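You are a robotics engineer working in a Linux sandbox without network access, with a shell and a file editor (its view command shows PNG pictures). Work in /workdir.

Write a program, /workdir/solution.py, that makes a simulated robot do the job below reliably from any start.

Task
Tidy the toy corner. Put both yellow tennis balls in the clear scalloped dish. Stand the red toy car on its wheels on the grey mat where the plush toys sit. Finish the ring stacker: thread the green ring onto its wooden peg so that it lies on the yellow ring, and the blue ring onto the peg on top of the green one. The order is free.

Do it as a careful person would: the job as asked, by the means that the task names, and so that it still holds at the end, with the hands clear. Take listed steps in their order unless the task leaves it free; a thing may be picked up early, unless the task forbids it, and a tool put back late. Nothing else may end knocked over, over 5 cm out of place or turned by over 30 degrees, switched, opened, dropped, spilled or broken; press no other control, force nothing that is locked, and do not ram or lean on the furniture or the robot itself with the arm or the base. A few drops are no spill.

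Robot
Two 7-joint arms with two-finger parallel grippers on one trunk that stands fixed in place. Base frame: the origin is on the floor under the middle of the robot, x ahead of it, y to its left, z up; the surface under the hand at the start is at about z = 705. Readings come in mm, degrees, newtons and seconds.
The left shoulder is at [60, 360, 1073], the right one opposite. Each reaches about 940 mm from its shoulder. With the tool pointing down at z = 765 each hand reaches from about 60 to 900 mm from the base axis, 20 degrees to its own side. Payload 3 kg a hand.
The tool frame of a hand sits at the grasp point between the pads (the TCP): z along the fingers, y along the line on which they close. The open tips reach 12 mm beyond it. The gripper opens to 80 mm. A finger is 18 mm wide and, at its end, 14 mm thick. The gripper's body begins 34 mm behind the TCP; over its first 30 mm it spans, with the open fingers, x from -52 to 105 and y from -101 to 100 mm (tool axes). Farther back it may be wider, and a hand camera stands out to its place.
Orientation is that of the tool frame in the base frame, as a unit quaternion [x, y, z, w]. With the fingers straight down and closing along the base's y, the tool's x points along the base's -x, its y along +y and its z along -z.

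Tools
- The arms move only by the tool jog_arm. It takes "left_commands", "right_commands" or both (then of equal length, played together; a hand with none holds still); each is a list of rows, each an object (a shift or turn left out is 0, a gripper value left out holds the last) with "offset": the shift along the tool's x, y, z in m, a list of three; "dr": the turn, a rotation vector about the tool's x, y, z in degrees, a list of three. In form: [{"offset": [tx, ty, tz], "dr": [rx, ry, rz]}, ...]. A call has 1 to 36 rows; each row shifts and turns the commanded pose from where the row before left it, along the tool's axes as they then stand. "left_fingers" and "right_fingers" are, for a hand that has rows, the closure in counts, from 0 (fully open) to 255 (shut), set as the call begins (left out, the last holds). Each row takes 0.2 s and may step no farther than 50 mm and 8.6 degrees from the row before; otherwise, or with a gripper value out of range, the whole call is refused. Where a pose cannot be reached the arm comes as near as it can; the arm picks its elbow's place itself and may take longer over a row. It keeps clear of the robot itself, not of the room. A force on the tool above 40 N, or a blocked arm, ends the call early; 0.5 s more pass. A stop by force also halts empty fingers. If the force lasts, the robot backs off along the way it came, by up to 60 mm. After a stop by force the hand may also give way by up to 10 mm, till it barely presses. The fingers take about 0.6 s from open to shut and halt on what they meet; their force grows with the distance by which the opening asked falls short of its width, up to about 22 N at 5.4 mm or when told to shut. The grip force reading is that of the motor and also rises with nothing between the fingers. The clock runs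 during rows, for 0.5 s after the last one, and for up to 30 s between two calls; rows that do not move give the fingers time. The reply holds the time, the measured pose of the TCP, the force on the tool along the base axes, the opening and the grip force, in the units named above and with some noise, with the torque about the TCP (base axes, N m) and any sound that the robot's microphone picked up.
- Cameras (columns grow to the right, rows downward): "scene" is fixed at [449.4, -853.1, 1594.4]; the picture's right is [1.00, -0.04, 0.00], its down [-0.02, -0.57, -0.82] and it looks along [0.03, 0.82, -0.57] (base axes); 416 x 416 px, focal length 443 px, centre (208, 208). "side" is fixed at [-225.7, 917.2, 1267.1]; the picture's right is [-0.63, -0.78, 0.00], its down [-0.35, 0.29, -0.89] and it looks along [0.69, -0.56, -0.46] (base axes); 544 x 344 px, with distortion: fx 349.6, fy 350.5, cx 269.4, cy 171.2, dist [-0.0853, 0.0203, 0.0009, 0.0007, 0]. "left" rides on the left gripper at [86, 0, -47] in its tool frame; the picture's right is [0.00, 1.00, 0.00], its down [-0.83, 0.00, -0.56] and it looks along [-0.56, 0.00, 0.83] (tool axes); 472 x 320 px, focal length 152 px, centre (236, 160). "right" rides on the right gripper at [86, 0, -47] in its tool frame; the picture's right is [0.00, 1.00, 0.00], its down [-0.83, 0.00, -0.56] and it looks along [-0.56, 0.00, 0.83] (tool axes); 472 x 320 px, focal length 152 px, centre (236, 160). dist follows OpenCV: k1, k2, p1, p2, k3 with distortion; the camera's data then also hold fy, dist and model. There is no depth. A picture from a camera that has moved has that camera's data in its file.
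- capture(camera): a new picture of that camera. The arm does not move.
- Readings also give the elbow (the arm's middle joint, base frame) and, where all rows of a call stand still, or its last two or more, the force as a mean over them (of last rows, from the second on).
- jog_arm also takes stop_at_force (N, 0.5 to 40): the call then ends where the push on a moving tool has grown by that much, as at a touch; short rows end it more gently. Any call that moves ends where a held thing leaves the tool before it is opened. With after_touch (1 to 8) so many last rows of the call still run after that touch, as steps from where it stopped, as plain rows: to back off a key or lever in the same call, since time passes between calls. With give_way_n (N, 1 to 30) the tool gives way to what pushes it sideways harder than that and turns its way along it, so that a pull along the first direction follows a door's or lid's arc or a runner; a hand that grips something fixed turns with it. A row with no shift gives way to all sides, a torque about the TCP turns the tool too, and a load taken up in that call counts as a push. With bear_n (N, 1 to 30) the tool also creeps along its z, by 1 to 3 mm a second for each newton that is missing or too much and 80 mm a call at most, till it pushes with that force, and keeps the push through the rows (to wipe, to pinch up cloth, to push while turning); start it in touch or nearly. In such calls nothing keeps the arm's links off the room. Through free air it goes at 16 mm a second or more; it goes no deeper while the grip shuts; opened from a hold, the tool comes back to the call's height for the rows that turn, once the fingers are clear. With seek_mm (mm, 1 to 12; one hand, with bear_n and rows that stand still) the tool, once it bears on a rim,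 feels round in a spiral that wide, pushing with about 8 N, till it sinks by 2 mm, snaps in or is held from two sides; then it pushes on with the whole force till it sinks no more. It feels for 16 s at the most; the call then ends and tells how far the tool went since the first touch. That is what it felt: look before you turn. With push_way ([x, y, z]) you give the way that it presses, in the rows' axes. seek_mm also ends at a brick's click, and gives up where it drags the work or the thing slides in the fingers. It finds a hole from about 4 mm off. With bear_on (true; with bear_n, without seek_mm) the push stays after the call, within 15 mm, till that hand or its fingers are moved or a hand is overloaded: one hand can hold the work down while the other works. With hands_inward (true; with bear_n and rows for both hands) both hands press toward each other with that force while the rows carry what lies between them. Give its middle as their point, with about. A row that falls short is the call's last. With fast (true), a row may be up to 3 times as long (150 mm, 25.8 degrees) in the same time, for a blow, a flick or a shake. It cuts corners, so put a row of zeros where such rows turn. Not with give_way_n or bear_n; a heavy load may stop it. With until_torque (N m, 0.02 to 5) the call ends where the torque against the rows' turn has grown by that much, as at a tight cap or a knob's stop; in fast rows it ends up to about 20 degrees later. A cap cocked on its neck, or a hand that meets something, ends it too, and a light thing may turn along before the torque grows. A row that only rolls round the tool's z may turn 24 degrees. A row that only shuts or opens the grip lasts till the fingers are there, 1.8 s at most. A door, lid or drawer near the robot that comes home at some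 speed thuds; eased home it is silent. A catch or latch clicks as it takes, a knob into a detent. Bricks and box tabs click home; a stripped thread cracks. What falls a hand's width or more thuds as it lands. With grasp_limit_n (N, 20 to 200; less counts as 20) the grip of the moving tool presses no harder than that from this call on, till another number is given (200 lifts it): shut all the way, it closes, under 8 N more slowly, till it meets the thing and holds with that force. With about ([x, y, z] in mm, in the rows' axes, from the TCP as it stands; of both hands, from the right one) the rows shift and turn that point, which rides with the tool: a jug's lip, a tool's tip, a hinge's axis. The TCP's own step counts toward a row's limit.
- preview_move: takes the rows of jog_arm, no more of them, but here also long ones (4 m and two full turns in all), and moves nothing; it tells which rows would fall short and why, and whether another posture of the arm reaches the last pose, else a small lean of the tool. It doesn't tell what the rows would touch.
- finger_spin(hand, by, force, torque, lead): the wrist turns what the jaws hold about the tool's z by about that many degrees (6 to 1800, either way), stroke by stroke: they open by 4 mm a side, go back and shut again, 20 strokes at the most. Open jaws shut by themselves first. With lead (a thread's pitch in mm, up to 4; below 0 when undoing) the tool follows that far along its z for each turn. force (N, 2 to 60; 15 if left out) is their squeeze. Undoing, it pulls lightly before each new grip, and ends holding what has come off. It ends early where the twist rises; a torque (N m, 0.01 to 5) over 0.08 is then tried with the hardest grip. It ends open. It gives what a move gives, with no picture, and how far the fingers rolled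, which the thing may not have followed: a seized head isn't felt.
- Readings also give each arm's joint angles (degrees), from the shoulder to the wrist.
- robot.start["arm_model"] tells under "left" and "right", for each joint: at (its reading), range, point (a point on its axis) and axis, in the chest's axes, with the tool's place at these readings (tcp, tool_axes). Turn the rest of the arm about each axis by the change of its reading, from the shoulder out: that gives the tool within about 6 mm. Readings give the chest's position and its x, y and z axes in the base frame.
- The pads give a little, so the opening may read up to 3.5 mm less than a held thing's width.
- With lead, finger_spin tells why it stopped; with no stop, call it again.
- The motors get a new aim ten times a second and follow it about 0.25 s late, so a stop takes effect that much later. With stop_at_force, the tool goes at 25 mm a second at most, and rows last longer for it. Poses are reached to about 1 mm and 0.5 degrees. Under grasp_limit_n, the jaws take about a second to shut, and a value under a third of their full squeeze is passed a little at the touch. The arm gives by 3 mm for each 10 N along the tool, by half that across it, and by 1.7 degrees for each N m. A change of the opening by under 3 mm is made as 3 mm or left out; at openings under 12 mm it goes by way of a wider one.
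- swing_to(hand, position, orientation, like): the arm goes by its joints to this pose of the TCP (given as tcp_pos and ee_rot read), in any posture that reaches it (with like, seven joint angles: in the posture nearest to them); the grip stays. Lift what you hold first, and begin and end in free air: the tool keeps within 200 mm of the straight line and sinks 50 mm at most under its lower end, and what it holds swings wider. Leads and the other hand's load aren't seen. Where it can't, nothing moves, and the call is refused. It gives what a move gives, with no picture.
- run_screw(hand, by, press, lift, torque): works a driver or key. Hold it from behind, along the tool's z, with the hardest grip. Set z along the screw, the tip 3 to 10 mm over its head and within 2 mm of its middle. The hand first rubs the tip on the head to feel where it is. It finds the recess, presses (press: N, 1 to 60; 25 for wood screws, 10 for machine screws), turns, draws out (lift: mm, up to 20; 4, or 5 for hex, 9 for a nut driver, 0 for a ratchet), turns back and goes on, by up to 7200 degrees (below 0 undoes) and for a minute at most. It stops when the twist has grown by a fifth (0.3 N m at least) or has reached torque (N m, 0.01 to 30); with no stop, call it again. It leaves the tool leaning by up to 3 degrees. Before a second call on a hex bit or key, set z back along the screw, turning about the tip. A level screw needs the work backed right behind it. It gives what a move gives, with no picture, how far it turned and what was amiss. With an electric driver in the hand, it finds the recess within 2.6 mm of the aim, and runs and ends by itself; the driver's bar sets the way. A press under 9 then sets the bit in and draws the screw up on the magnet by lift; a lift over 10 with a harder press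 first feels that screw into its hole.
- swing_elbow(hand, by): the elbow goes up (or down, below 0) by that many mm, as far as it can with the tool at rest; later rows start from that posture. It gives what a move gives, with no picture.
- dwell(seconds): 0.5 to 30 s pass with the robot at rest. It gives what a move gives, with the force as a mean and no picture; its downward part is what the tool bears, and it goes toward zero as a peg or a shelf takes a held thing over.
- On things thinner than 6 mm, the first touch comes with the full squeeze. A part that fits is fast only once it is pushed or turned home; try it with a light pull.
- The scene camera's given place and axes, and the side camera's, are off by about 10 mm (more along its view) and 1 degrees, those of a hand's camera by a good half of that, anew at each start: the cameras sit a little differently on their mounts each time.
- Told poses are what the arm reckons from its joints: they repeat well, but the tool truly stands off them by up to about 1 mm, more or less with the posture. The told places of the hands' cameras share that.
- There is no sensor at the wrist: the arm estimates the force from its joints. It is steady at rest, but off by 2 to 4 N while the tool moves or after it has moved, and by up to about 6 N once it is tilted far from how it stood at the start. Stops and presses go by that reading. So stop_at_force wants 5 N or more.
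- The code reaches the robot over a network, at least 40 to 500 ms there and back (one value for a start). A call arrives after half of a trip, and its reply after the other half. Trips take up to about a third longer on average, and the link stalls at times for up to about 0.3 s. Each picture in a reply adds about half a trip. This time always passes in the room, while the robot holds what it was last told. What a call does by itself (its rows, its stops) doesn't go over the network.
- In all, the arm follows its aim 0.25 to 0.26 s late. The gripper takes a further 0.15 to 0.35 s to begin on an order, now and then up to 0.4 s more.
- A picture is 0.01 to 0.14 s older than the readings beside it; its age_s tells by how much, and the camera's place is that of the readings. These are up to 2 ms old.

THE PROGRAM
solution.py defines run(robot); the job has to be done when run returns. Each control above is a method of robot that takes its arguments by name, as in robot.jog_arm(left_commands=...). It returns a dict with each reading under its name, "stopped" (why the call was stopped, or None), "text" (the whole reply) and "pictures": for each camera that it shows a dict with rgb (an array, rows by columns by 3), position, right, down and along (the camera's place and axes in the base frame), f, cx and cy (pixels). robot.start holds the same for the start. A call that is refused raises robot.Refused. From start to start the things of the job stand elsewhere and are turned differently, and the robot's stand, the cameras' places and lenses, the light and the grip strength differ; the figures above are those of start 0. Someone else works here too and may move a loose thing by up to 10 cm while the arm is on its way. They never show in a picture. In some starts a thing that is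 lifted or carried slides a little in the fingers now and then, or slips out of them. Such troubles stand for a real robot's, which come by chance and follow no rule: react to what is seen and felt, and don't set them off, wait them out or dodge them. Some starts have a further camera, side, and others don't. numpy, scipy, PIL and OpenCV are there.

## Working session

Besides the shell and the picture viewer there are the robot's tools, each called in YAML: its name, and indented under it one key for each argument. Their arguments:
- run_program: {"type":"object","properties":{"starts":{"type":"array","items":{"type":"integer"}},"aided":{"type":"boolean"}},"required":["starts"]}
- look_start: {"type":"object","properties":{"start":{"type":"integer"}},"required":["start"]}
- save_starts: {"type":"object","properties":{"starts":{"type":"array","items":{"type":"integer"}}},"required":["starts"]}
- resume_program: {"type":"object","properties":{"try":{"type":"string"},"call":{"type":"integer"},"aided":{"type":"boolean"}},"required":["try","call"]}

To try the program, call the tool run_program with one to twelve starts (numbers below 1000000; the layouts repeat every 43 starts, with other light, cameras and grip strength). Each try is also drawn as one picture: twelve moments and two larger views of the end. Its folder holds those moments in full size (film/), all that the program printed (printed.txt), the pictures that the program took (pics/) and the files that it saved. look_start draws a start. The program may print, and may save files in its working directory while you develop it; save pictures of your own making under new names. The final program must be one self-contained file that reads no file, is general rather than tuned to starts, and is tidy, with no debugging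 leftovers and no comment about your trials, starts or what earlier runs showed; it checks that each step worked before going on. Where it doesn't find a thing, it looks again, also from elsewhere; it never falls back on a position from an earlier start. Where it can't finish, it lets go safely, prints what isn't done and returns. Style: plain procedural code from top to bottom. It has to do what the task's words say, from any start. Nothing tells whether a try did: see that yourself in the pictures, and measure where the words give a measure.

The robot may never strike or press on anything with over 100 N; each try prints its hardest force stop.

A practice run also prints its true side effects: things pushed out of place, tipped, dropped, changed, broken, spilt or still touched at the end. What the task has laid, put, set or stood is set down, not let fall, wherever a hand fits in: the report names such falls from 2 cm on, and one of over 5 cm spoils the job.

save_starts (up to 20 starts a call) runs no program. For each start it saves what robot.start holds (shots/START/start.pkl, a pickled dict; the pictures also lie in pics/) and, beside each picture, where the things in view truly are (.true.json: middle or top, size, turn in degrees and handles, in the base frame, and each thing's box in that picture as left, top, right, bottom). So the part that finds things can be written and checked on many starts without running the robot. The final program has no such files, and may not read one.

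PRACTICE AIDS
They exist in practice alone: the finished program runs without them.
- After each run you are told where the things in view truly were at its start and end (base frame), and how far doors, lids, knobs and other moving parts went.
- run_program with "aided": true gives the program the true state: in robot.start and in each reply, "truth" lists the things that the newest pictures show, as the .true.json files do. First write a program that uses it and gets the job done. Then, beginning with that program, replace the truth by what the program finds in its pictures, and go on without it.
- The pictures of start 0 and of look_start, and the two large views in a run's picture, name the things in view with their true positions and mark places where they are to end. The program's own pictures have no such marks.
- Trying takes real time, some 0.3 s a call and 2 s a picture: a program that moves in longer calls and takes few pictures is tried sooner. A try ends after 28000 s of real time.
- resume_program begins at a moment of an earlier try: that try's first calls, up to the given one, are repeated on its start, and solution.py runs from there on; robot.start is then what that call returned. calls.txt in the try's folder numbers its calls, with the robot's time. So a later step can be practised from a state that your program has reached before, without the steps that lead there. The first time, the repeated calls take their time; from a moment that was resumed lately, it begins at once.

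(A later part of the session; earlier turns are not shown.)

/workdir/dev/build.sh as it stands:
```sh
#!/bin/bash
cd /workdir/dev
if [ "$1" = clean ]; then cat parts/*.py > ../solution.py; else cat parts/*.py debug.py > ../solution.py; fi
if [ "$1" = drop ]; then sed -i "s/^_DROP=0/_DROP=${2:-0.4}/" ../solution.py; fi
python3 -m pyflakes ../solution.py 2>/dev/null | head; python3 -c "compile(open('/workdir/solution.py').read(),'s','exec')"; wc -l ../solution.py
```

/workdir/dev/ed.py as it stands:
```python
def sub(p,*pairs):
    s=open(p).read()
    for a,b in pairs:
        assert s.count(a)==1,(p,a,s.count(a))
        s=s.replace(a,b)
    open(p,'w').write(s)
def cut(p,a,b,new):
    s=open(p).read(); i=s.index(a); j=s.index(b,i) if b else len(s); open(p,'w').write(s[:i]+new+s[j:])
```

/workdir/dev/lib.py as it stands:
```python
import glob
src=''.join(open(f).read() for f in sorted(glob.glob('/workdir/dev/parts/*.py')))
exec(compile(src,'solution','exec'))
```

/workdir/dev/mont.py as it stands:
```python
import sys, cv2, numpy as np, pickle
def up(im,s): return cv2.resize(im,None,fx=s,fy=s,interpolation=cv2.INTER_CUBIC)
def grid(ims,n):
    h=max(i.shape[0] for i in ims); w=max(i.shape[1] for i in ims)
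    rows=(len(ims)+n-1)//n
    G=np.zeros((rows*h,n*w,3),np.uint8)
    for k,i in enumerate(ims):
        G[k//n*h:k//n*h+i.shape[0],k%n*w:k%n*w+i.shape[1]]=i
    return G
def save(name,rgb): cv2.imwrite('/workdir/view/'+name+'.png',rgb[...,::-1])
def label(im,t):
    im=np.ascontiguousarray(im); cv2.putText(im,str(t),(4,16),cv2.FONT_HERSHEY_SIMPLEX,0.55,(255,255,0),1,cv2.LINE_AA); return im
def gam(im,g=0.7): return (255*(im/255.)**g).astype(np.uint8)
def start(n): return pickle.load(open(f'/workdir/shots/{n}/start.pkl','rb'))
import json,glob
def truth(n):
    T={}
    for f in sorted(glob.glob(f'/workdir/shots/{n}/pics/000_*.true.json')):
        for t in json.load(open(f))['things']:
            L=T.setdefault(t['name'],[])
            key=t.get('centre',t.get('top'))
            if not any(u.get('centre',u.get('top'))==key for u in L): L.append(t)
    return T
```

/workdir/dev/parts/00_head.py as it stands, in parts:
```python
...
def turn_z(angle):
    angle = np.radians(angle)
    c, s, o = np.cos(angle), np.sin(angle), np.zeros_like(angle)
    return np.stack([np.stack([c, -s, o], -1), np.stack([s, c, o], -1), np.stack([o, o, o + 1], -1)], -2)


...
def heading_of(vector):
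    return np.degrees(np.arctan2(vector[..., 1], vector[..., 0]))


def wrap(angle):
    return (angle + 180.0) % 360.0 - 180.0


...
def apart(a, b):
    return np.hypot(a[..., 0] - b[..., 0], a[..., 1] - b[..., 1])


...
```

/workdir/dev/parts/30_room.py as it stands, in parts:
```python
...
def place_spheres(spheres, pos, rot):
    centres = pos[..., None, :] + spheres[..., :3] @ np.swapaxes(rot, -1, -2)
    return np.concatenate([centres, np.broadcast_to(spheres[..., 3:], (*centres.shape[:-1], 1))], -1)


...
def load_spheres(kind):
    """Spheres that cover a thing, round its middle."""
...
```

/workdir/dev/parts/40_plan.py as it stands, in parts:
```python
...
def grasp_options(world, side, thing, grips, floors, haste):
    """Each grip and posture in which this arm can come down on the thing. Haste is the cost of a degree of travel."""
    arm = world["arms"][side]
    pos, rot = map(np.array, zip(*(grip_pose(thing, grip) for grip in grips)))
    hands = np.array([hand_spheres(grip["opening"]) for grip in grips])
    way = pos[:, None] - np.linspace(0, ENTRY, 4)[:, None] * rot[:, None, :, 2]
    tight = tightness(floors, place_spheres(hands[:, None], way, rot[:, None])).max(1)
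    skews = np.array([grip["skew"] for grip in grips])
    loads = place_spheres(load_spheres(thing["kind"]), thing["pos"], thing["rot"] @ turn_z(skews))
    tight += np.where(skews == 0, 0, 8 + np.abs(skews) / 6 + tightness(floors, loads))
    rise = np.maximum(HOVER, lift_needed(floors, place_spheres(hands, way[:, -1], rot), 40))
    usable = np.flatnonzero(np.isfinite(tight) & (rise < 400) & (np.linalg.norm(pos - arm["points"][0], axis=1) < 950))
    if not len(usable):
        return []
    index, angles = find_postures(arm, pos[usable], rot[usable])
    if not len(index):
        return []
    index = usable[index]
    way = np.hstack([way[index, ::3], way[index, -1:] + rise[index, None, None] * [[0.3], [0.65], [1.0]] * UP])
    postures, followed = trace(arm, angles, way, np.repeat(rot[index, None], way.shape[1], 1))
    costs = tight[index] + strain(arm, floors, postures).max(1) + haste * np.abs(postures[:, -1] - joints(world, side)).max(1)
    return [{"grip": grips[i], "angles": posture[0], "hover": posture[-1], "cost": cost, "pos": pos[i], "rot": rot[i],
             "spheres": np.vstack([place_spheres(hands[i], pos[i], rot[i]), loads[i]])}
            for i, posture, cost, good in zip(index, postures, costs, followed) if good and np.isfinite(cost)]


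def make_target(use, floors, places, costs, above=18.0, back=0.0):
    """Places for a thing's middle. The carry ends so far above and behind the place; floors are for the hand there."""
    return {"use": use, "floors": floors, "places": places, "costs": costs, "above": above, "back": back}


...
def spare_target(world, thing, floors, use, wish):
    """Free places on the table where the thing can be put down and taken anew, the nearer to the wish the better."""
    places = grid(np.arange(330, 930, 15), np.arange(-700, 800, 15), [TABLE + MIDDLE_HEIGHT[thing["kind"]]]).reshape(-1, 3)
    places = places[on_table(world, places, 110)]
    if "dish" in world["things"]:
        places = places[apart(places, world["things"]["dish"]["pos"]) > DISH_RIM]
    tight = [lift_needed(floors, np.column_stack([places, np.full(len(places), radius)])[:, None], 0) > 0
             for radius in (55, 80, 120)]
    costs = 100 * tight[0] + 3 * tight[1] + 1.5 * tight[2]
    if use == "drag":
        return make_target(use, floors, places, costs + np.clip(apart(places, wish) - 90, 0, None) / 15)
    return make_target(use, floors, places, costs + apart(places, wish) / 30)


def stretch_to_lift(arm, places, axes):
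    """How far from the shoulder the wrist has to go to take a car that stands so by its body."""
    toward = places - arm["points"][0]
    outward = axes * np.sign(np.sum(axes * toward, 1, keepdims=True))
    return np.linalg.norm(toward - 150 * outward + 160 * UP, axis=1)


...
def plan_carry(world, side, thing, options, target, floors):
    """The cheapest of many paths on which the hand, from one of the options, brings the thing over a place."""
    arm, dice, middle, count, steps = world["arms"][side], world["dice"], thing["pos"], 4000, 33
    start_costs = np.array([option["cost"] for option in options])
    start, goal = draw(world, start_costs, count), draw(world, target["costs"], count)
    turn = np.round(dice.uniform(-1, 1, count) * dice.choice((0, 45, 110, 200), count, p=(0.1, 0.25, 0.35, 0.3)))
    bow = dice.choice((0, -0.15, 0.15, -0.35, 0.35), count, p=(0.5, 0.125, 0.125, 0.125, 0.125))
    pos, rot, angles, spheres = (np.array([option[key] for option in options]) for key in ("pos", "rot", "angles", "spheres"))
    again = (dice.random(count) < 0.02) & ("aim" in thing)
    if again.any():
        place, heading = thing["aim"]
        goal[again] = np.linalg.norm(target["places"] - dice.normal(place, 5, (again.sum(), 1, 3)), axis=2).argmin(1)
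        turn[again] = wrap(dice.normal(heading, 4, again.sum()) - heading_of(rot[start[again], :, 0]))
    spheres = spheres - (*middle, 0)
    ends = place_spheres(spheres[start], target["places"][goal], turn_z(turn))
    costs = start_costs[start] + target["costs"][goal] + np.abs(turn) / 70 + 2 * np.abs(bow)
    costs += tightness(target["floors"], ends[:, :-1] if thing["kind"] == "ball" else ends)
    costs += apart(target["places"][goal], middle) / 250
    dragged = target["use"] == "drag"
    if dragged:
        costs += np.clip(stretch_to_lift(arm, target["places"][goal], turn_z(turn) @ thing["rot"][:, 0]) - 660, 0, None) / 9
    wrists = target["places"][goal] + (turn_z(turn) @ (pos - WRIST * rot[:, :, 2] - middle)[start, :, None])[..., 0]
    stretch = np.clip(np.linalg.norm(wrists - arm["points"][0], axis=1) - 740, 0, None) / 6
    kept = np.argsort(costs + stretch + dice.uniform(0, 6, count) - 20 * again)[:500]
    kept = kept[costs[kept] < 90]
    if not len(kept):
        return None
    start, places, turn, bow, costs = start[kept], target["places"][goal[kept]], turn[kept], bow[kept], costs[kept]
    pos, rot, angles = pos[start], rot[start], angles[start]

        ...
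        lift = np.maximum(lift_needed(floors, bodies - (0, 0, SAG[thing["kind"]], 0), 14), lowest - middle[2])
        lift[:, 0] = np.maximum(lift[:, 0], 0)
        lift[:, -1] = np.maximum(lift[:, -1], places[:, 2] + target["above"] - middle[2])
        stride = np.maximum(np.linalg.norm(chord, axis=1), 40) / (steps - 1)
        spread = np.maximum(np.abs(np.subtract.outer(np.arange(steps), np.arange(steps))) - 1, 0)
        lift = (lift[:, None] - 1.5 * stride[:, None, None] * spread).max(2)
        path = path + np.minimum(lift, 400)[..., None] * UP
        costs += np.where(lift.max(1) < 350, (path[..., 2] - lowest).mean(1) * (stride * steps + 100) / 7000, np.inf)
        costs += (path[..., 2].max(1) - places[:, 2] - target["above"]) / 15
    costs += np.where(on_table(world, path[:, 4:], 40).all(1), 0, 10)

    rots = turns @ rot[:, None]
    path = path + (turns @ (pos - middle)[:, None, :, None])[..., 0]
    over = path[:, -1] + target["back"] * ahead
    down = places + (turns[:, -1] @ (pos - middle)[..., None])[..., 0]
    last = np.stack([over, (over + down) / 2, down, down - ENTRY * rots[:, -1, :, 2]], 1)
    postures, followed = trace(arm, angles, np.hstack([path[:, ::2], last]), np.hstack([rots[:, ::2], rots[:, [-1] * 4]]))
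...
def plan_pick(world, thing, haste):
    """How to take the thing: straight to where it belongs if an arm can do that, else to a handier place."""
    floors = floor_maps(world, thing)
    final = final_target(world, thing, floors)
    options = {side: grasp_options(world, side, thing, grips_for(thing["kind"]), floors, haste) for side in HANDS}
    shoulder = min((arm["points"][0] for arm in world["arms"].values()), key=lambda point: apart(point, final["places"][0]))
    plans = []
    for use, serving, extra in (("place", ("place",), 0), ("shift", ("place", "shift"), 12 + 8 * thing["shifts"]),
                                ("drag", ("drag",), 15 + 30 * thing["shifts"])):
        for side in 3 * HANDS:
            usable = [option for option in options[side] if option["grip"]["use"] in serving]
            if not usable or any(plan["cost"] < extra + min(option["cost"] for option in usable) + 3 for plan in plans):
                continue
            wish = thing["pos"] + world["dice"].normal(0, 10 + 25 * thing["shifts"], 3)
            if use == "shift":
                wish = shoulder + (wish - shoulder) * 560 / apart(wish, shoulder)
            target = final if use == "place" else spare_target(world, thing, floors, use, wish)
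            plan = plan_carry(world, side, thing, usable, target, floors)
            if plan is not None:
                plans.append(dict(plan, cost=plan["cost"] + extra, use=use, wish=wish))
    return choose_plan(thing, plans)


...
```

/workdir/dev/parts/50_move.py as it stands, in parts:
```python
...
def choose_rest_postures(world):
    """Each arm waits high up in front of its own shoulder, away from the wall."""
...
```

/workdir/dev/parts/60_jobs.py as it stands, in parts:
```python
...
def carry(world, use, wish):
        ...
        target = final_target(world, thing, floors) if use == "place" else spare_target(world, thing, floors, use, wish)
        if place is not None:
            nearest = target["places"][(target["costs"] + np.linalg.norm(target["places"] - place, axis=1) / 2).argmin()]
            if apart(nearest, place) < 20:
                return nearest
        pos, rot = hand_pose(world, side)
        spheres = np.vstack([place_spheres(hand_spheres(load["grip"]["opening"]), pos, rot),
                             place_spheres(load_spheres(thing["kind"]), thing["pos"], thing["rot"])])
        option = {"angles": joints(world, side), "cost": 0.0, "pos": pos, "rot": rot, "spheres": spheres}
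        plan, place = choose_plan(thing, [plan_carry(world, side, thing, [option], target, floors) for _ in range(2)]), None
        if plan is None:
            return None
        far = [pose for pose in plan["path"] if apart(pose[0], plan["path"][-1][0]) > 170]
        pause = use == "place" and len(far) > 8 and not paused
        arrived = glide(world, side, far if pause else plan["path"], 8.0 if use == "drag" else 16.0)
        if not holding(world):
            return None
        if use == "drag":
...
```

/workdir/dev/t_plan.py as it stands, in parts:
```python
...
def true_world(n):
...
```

```bash
cd /workdir; grep -n "plan_pick car" runs/013_start*/log.txt | cut -c1-200; sed -n 22,62p runs/013_start20/log.txt | cut -c1-230
```

```text
runs/013_start106/log.txt:20:t42 plan_pick car@[ 891. -248.  736.] right shift c46.4 head -54 lean 49 -> [420. -25. 736.] (1.7s)
runs/013_start106/log.txt:25:t53 plan_pick car@[ 890. -248.  736.] right shift c44.0 head -54 lean 49 -> [390. -85. 736.] (1.5s)
runs/013_start106/log.txt:45:t87 plan_pick car@[396. -78. 736.] left place c10.9 head 123 lean 35 -> [856. 251. 736.] (2.8s)
runs/013_start106/log.txt:51:t102 plan_pick car@[395. -77. 736.] left place c10.1 head 123 lean 35 -> [856. 237. 736.] (2.6s)
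runs/013_start20/log.txt:20:t39 plan_pick car@[ 891. -249.  736.] right shift c45.8 head -54 lean 49 -> [420. -10. 736.] (1.7s)
runs/013_start20/log.txt:25:t49 plan_pick car@[ 890. -247.  736.] right shift c44.1 head -54 lean 49 -> [390. -85. 736.] (1.5s)
runs/013_start20/log.txt:44:t81 plan_pick car@[415.  27. 736.] left place c10.6 head 121 lean 24 -> [858. 234. 736.] (2.9s)
runs/013_start20/log.txt:50:t94 plan_pick car@[416.  26. 736.] left place c10.3 head 121 lean 24 -> [848. 234. 736.] (2.8s)
runs/013_start63/log.txt:20:t39 plan_pick car@[ 892. -251.  736.] right shift c46.7 head -54 lean 49 -> [420.   5. 736.] (1.6s)
runs/013_start63/log.txt:25:t49 plan_pick car@[ 890. -249.  736.] right shift c44.2 head -54 lean 49 -> [420.   5. 736.] (1.5s)
runs/013_start63/log.txt:45:t81 plan_pick car@[422.   1. 736.] left place c11.4 head 126 lean 35 -> [857. 234. 736.] (3.2s)
runs/013_start63/log.txt:51:t96 plan_pick car@[423.  -1. 736.] left place c10.5 head 126 lean 35 -> [857. 249. 736.] (2.8s)
  #20 t47 swing_to r   p [ 667.7 -483.1 1080.2] q [-1, 10, -6, 107, -21, 61, -53] dq 0 F [0.8, -0.2, 0.6] w 79.9  
  #21 t49 swing_to r   p [ 869.  -215.4  887.2] q [25, 60, -13, 61, -46, 53, -79] dq 2 F [1.6, -1.7, -0.4] w 79.9  
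 #22 look 7 right ca(q0.99 d255)[0.4 1.8]y0 bl(q0.49 d411)[ 0.5 -0.9]
t49 plan_pick car@[ 890. -247.  736.] right shift c44.1 head -54 lean 49 -> [390. -85. 736.] (1.5s)
  #23 t52 jog_arm r 1  p [ 868.4 -214.2  887.3] q [25, 60, -13, 62, -47, 53, -79]  F [-0.1, -1.6, -0.4] w 79.9  
  #24 t57 jog_arm r 21  p [ 867.8 -214.3  787.3] q [24, 73, -14, 53, -47, 51, -75]  F [-0.1, 0.6, 0.1] w 79.9  
 #25 look 8 right ca(q0.97 d156)[ 1. -0.]y0
  #26 t60 jog_arm r 11  p [ 890.2 -246.3  753.6] q [19, 86, -13, 34, -44, 53, -82]  F [1.5, -1.2, -0.5] w 79.9  
  #27 t62 jog_arm r 1 255 p [ 890.9 -245.9  754.3] q [19, 86, -13, 33, -44, 53, -82]  F [1.2, -2.1, 2.3] w 38.1  
t62 grasp car right shift True (0.5s)
  #28 t70 jog_arm r 36  p [479.2  16.5 823.8] q [60, 36, -6, 108, -45, 66, -38]  F [0.9, -1.2, -1.5] w 38.1  
  #29 t72 jog_arm r 4  p [419.1  22.9 809.5] q [63, 35, -4, 113, -44, 67, -31]  F [0.1, -1.7, -2.4] w 38.1  
 #30 look 9 right di(q0.84 d253)[-3.5 -2.5] caH[ 2.6 -5.2  0.2]y0 gr(q0.59 d322)[-0.2 -0.7]
      moved toy car [890.0, -249.0, 736.0] -> [418.0, 26.0, 791.0]
t72 carry shift [420.  20. 736.] (1.5s)
  #31 t76 jog_arm r 18  p [418.9  23.7 754.5] q [62, 42, -4, 110, -45, 64, -28]  F [1.7, -0.3, 0.5] w 38.1 stopped in row 16 (right hand): the force on the tool changed by as much as was asked; the commanded pose now lies on the r
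t76 glide short by [ 0.4  1.6 14.2] (0.0s)
t76 lower True z 0.2 (0.0s)
  #32 t78 jog_arm r 1 0 p [418.3  23.4 754.5] q [62, 42, -4, 110, -45, 64, -28]  F [2.0, -1.3, 0.6] w 79.9  
  #33 t81 jog_arm r 10  p [397.8  54.9 887.1] q [64, 28, 0, 111, -41, 76, -35]  F [0.8, -0.8, -1.6] w 79.9  
 #34 look 10 right ma(q0.46 d417)@[713.  84. 705.] di(q0.78 d325)[-1.9 -3.6] st(q0.53 d506)[ 0.  -0.5] ca(q0.99 d254)[-1.6  1.3]y-0 gr(q0.53 d407)[-0.3 -1. ] bl(q0.58 d470)[ 0.4 -0.9] ba(q0.89 d411)[ 1.3 -1.4]
      moved toy car [418.0, 26.0, 791.0] -> [417.0, 26.0, 736.0]
t81 plan_pick car@[415.  27. 736.] left place c10.6 head 121 lean 24 -> [858. 234. 736.] (2.9s)
  #35 t87 swing_to r   p [ 489.6 -271.7 1026.6] q [18, -6, 1, 131, -20, 73, -31] dq 1 F [-0.3, 0.6, 2.1] w 79.9  
  #36 t90 swing_to r   p [ 359.7 -500.  1094.7] q [-28, -41, 2, 152, 2, 68, -27] dq 1 F [0.1, 0.2, 0.5] w 79.9  
  #37 t93 swing_to l   p [ 454.7  222.  1038.3] q [22, -13, -3, 136, 0, 69, -11] dq 1 F [-0.2, -1.7, 1.5] w 79.9  
  #38 t94 swing_to l   p [426.9   7.4 892.2] q [54, 21, -8, 116, -3, 67, -12] dq 2 F [-0.1, 0.2, 1.1] w 79.9  
 #39 look 11 left ma(q0.31 d402)@[713.  84. 705.] di(q0.89 d307)[-2.  -3.5] ca(q0.91 d222)[-0.8 -0.1]y-0 gr(q0.76 d386)[-0.3 -1.2] ba(q0.77 d383)[ 1.3 -1.5] ba(q0.55 d291)[ 1.1 -2.5]
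t94 plan_pick car@[416.  26. 736.] left place c10.3 head 121 lean 24 -> [848. 234. 736.] (2.8s)
  #40 t98 jog_arm l 1  p [428.6   7.2 893.3] q [54, 20, -8, 116, -3, 66, -12]  F [0.6, 1.1, 1.8] w 79.9  
  #41 t104 jog_arm l 21  p [427.    4.2 791.6] q [52, 32, -7, 116, -2, 55, -12]  F [0.6, -0.7, 1.5] w 79.9  
 #42 look 12 left ca(q0.90 d122)[-0.6 -0.6]y-0
  #43 t107 jog_arm l 10  p [418.4  22.  746.9] q [53, 36, -8, 118, -1, 50, -12]  F [0.4, -0.2, 2.3] w 79.9  
  #44 t108 jog_arm l 1 255 p [418.4  22.  747.1] q [53, 36, -8, 118, -1, 50, -12]  F [0.8, 0.0, 2.1] w 38.1  
t108 grasp car left place True (0.3s)
  #45 t115 jog_arm l 23  p [690.9 151.7 816.9] q [34, 44, -12, 94, -19, 51, -62]  F [1.6, 0.1, -0.8] w 38.1  
 #46 look 13 scene di(q0.79 d1425)[-1.7 -3.5] st(q0.74 d1211)[-0.1 -0.6] caH[ 0.5 -0.4 -0.2]y1 gr(q0.93 d1346)[-0.3 -1.3] bl(q0.93 d1273)[ 0.3 -0.9] ba(q0.86 d1647)[ 1.1 -2.4]
      moved toy car [417.0, 26.0, 736.0] -> [691.0, 156.0, 806.0]
  #47 t119 jog_arm l 13  p [855.7 230.5 765.6] q [16, 71, -7, 54, -22, 49, -97]  F [0.7, -0.6, -1.6] w 38.1  
 #48 look 14 left caH[-0.1 -1.3  0.5]y-0
      moved toy car [691.0, 156.0, 806.0] -> [858.0, 235.0, 754.0]
```

View /workdir/runs/013_start20/film.png

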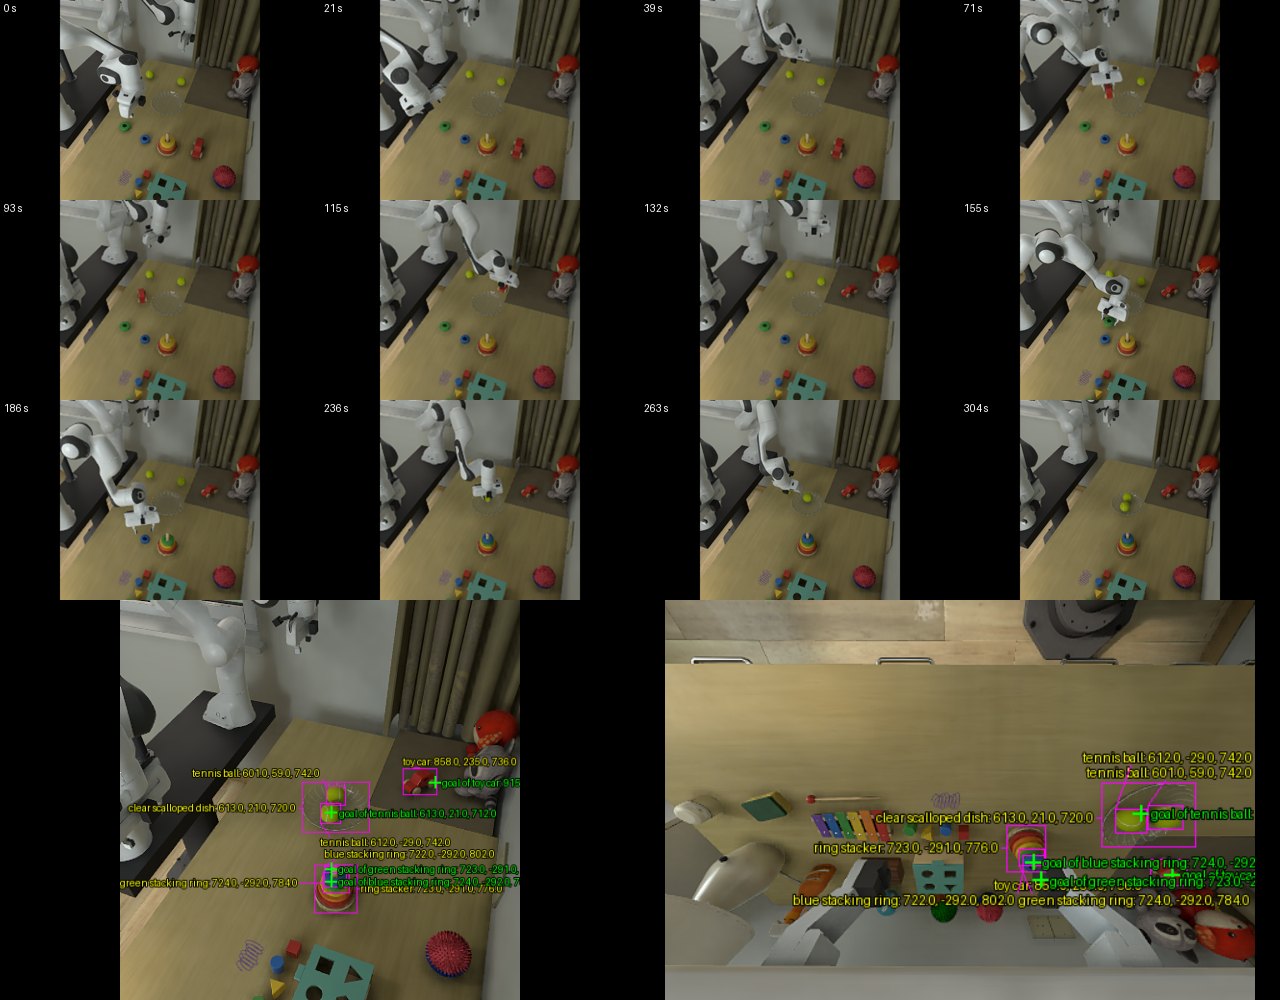

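```bash
cd /workdir/dev; cp -r parts /tmp/parts_v1; python3 - <<'E'
from ed import *
sub('parts/40_plan.py',
 ('''    loads = place_spheres(load_spheres(thing["kind"]), thing["pos"], thing["rot"] @ turn_z(skews))
''','''    turned = thing["rot"] @ turn_z(skews)
    loads = place_spheres(load_spheres(thing["kind"]), thing["pos"], turned)
'''),
 ('''             "spheres": np.vstack([place_spheres(hands[i], pos[i], rot[i]), loads[i]])}''',
  '''             "spheres": np.vstack([place_spheres(hands[i], pos[i], rot[i]), loads[i]]), "axis": turned[i, :, 0]}'''),
 ('''    return make_target(use, floors, places, costs + apart(places, wish) / 30)
''','''    return dict(make_target(use, floors, places, costs + apart(places, wish) / 50), taker=nearest_arm(world, wish))
'''),
 ('''def stretch_to_lift(''','''def nearest_arm(world, place):
    return min(world["arms"].values(), key=lambda arm: apart(arm["points"][0], place))


def stretch_to_lift('''),
 ('''    pos, rot, angles, spheres = (np.array([option[key] for option in options]) for key in ("pos", "rot", "angles", "spheres"))
''','''    pos, rot, angles, spheres, axes = (np.array([option[key] for option in options])
                                       for key in ("pos", "rot", "angles", "spheres", "axis"))
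'''),
 ('''    if dragged:
        costs += np.clip(stretch_to_lift(arm, target["places"][goal], turn_z(turn) @ thing["rot"][:, 0]) - 660, 0, None) / 9
''','''    if thing["kind"] == "car" and target["use"] != "place":
        axes = (turn_z(turn) @ axes[start, :, None])[..., 0]
        costs += np.clip(stretch_to_lift(target.get("taker", arm), target["places"][goal], axes) - 660, 0, None) / 9
'''),
 ('''    shoulder = min((arm["points"][0] for arm in world["arms"].values()), key=lambda point: apart(point, final["places"][0]))
''',''),
 ('''            wish = thing["pos"] + world["dice"].normal(0, 10 + 25 * thing["shifts"], 3)
            if use == "shift":
                wish = shoulder + (wish - shoulder) * 560 / apart(wish, shoulder)
''','''            wish = thing["pos"] if use == "drag" else final["places"][final["costs"].argmin()]
            wish = wish + world["dice"].normal(0, 10 + 25 * thing["shifts"], 3)
'''),
 ('''costs += (path[..., 2].max(1) - places[:, 2] - target["above"]) / 15''','''costs += (path[..., 2].max(1) - places[:, 2] - target["above"]) / 10'''))
sub('parts/60_jobs.py',
 ('''"rot": rot, "spheres": spheres}
''','''"rot": rot, "spheres": spheres,
                  "axis": thing["rot"][:, 0]}
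'''))
E
cat > t_carplan.py <<'E'
from t_plan import *
for n in map(int,sys.argv[1:]):
    w=true_world(n); choose_rest_postures(w); out=[]; th=w['things']['car']
    for tr in range(5):
        p=plan_pick(w,th,0.01)
        if p is None: out.append('NONE'); break
        o=p['option']; zs=np.array([q[0][2] for q in p['path']])-o['pos'][2]
        turn=wrap(heading_of(p['path'][-1][1][:,0])-heading_of(o['rot'][:,0]))
        out.append('%s %s%s c%.0f L%.0f t%.0f z%.0f %s'%(p['side'][0],p['use'],'S%d'%o['grip']['skew'] if o['grip']['skew'] else '',p['cost'],np.degrees(np.arccos(-o['rot'][2,2])),turn,zs.max(),(p['place']-w['corner'])[:2].round()))
        th['pos']=p['place']; th['rot']=turn_z(turn+o['grip']['skew'])@th['rot']
        if p['use']=='place': break
        th['shifts']+=1
    print(n,' | '.join(out),flush=True)
E
(python3 t_carplan.py $(seq 0 14) & python3 t_carplan.py $(seq 15 29); wait) | sort -n
```

```text
0 l place c5 L35 t36 z18 [145. 195.]
1 r place c4 L43 t8 z18 [105. 150.]
2 l place c14 L49 t0 z18 [155. 150.]
3 l place c5 L49 t11 z18 [145. 150.]
4 l drag c20 L30 t80 z0 [113.   0.] | l place c3 L35 t4 z18 [155. 150.]
5 l shiftS-16 c29 L49 t30 z18 [133. 116.] | l place c1 L0 t0 z18 [135. 150.]
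6 l drag c21 L38 t77 z0 [178. -35.] | l place c3 L35 t0 z18 [135. 135.]
7 r drag c21 L30 t-43 z0 [ 113. -144.] | r place c9 L49 t7 z18 [ 95. 120.]
8 l drag c21 L38 t74 z0 [178. -59.] | l place c2 L35 t0 z18 [155. 150.]
9 r drag c27 L38 t58 z0 [ 113. -199.] | r shift c25 L24 t5 z18 [38. 56.] | l place c2 L35 t0 z18 [145. 150.]
10 l drag c18 L46 t-47 z0 [128. -10.] | l place c2 L35 t6 z18 [145. 150.]
11 l place c4 L35 t4 z18 [135. 180.]
12 l place c3 L49 t0 z18 [135. 150.]
13 r drag c23 L21 t0 z0 [ 133. -320.] | r shift c32 L0 t-57 z18 [  88. -245.] | l place c10 L35 t21 z59 [145. 150.]
14 r place c9 L24 t127 z18 [ 95. 135.]
15 r place c12 L35 t87 z18 [105. 105.]
16 r drag c22 L21 t-95 z0 [ 143. -219.] | r shift c38 L12 t22 z70 [-67. 186.] | l place c3 L35 t0 z18 [145. 225.]
17 l drag c21 L30 t81 z0 [68. 26.] | l place c3 L43 t0 z18 [145. 165.]
18 r drag c18 L30 t-67 z0 [ 148. -355.] | r place c9 L12 t-4 z18 [ 95. 105.]
19 l drag c31 L21 t86 z0 [178.  25.] | l place c3 L43 t0 z18 [155. 150.]
20 r shiftS36 c41 L49 t58 z24 [83. 41.] | l place c2 L24 t0 z18 [135. 180.]
21 l drag c30 L30 t54 z0 [ 223. -175.] | l place c3 L35 t28 z18 [155. 165.]
22 l place c2 L43 t0 z18 [145. 150.]
23 l place c2 L35 t27 z18 [135. 150.]
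24 r place c8 L49 t-24 z18 [ 95. 120.]
25 r drag c27 L30 t-65 z0 [  38. -110.] | l place c3 L24 t-13 z18 [145. 180.]
26 l place c7 L49 t21 z18 [155. 150.]
27 r shift c28 L49 t0 z28 [-12. 141.] | l place c3 L35 t-23 z18 [125. 165.]
28 l place c3 L49 t0 z18 [155. 150.]
29 r drag c19 L38 t-41 z0 [ 148. -129.] | r place c5 L35 t0 z18 [125. 135.]
```

```bash
cd /workdir/dev; (timeout 560 python3 t_cover.py 3 100 car 905 & timeout 560 python3 t_cover.py 1 90 car 905; wait); ./build.sh
```

```text
20 car 854 -271 -84 far 799 NONE
13 car 930 -130 -163 far 899 Rdk42 Lp13 
20 car 957 -238 -51 far 905 NONE
20 car 850 -279 -78 far 794 NONE
19 car 924 148 -48 far 890 Lsk37 Lp1 
5 car 897 145 35 far 865 Lsk27 Lp1 
19 car 955 244 -26 far 902 NONE
20 car 946 -248 21 far 892 NONE
[((np.str_('car'), 'fail'), 2), ((np.str_('car'), 1), 47), ((np.str_('car'), 2), 27), ((np.str_('car'), 3), 14)]
5 car 889 39 123 far 889 Lsk36 Lp1 
[((np.str_('car'), 'fail'), 3), ((np.str_('car'), 1), 55), ((np.str_('car'), 2), 27), ((np.str_('car'), 3), 15)]
1540 ../solution.py
```

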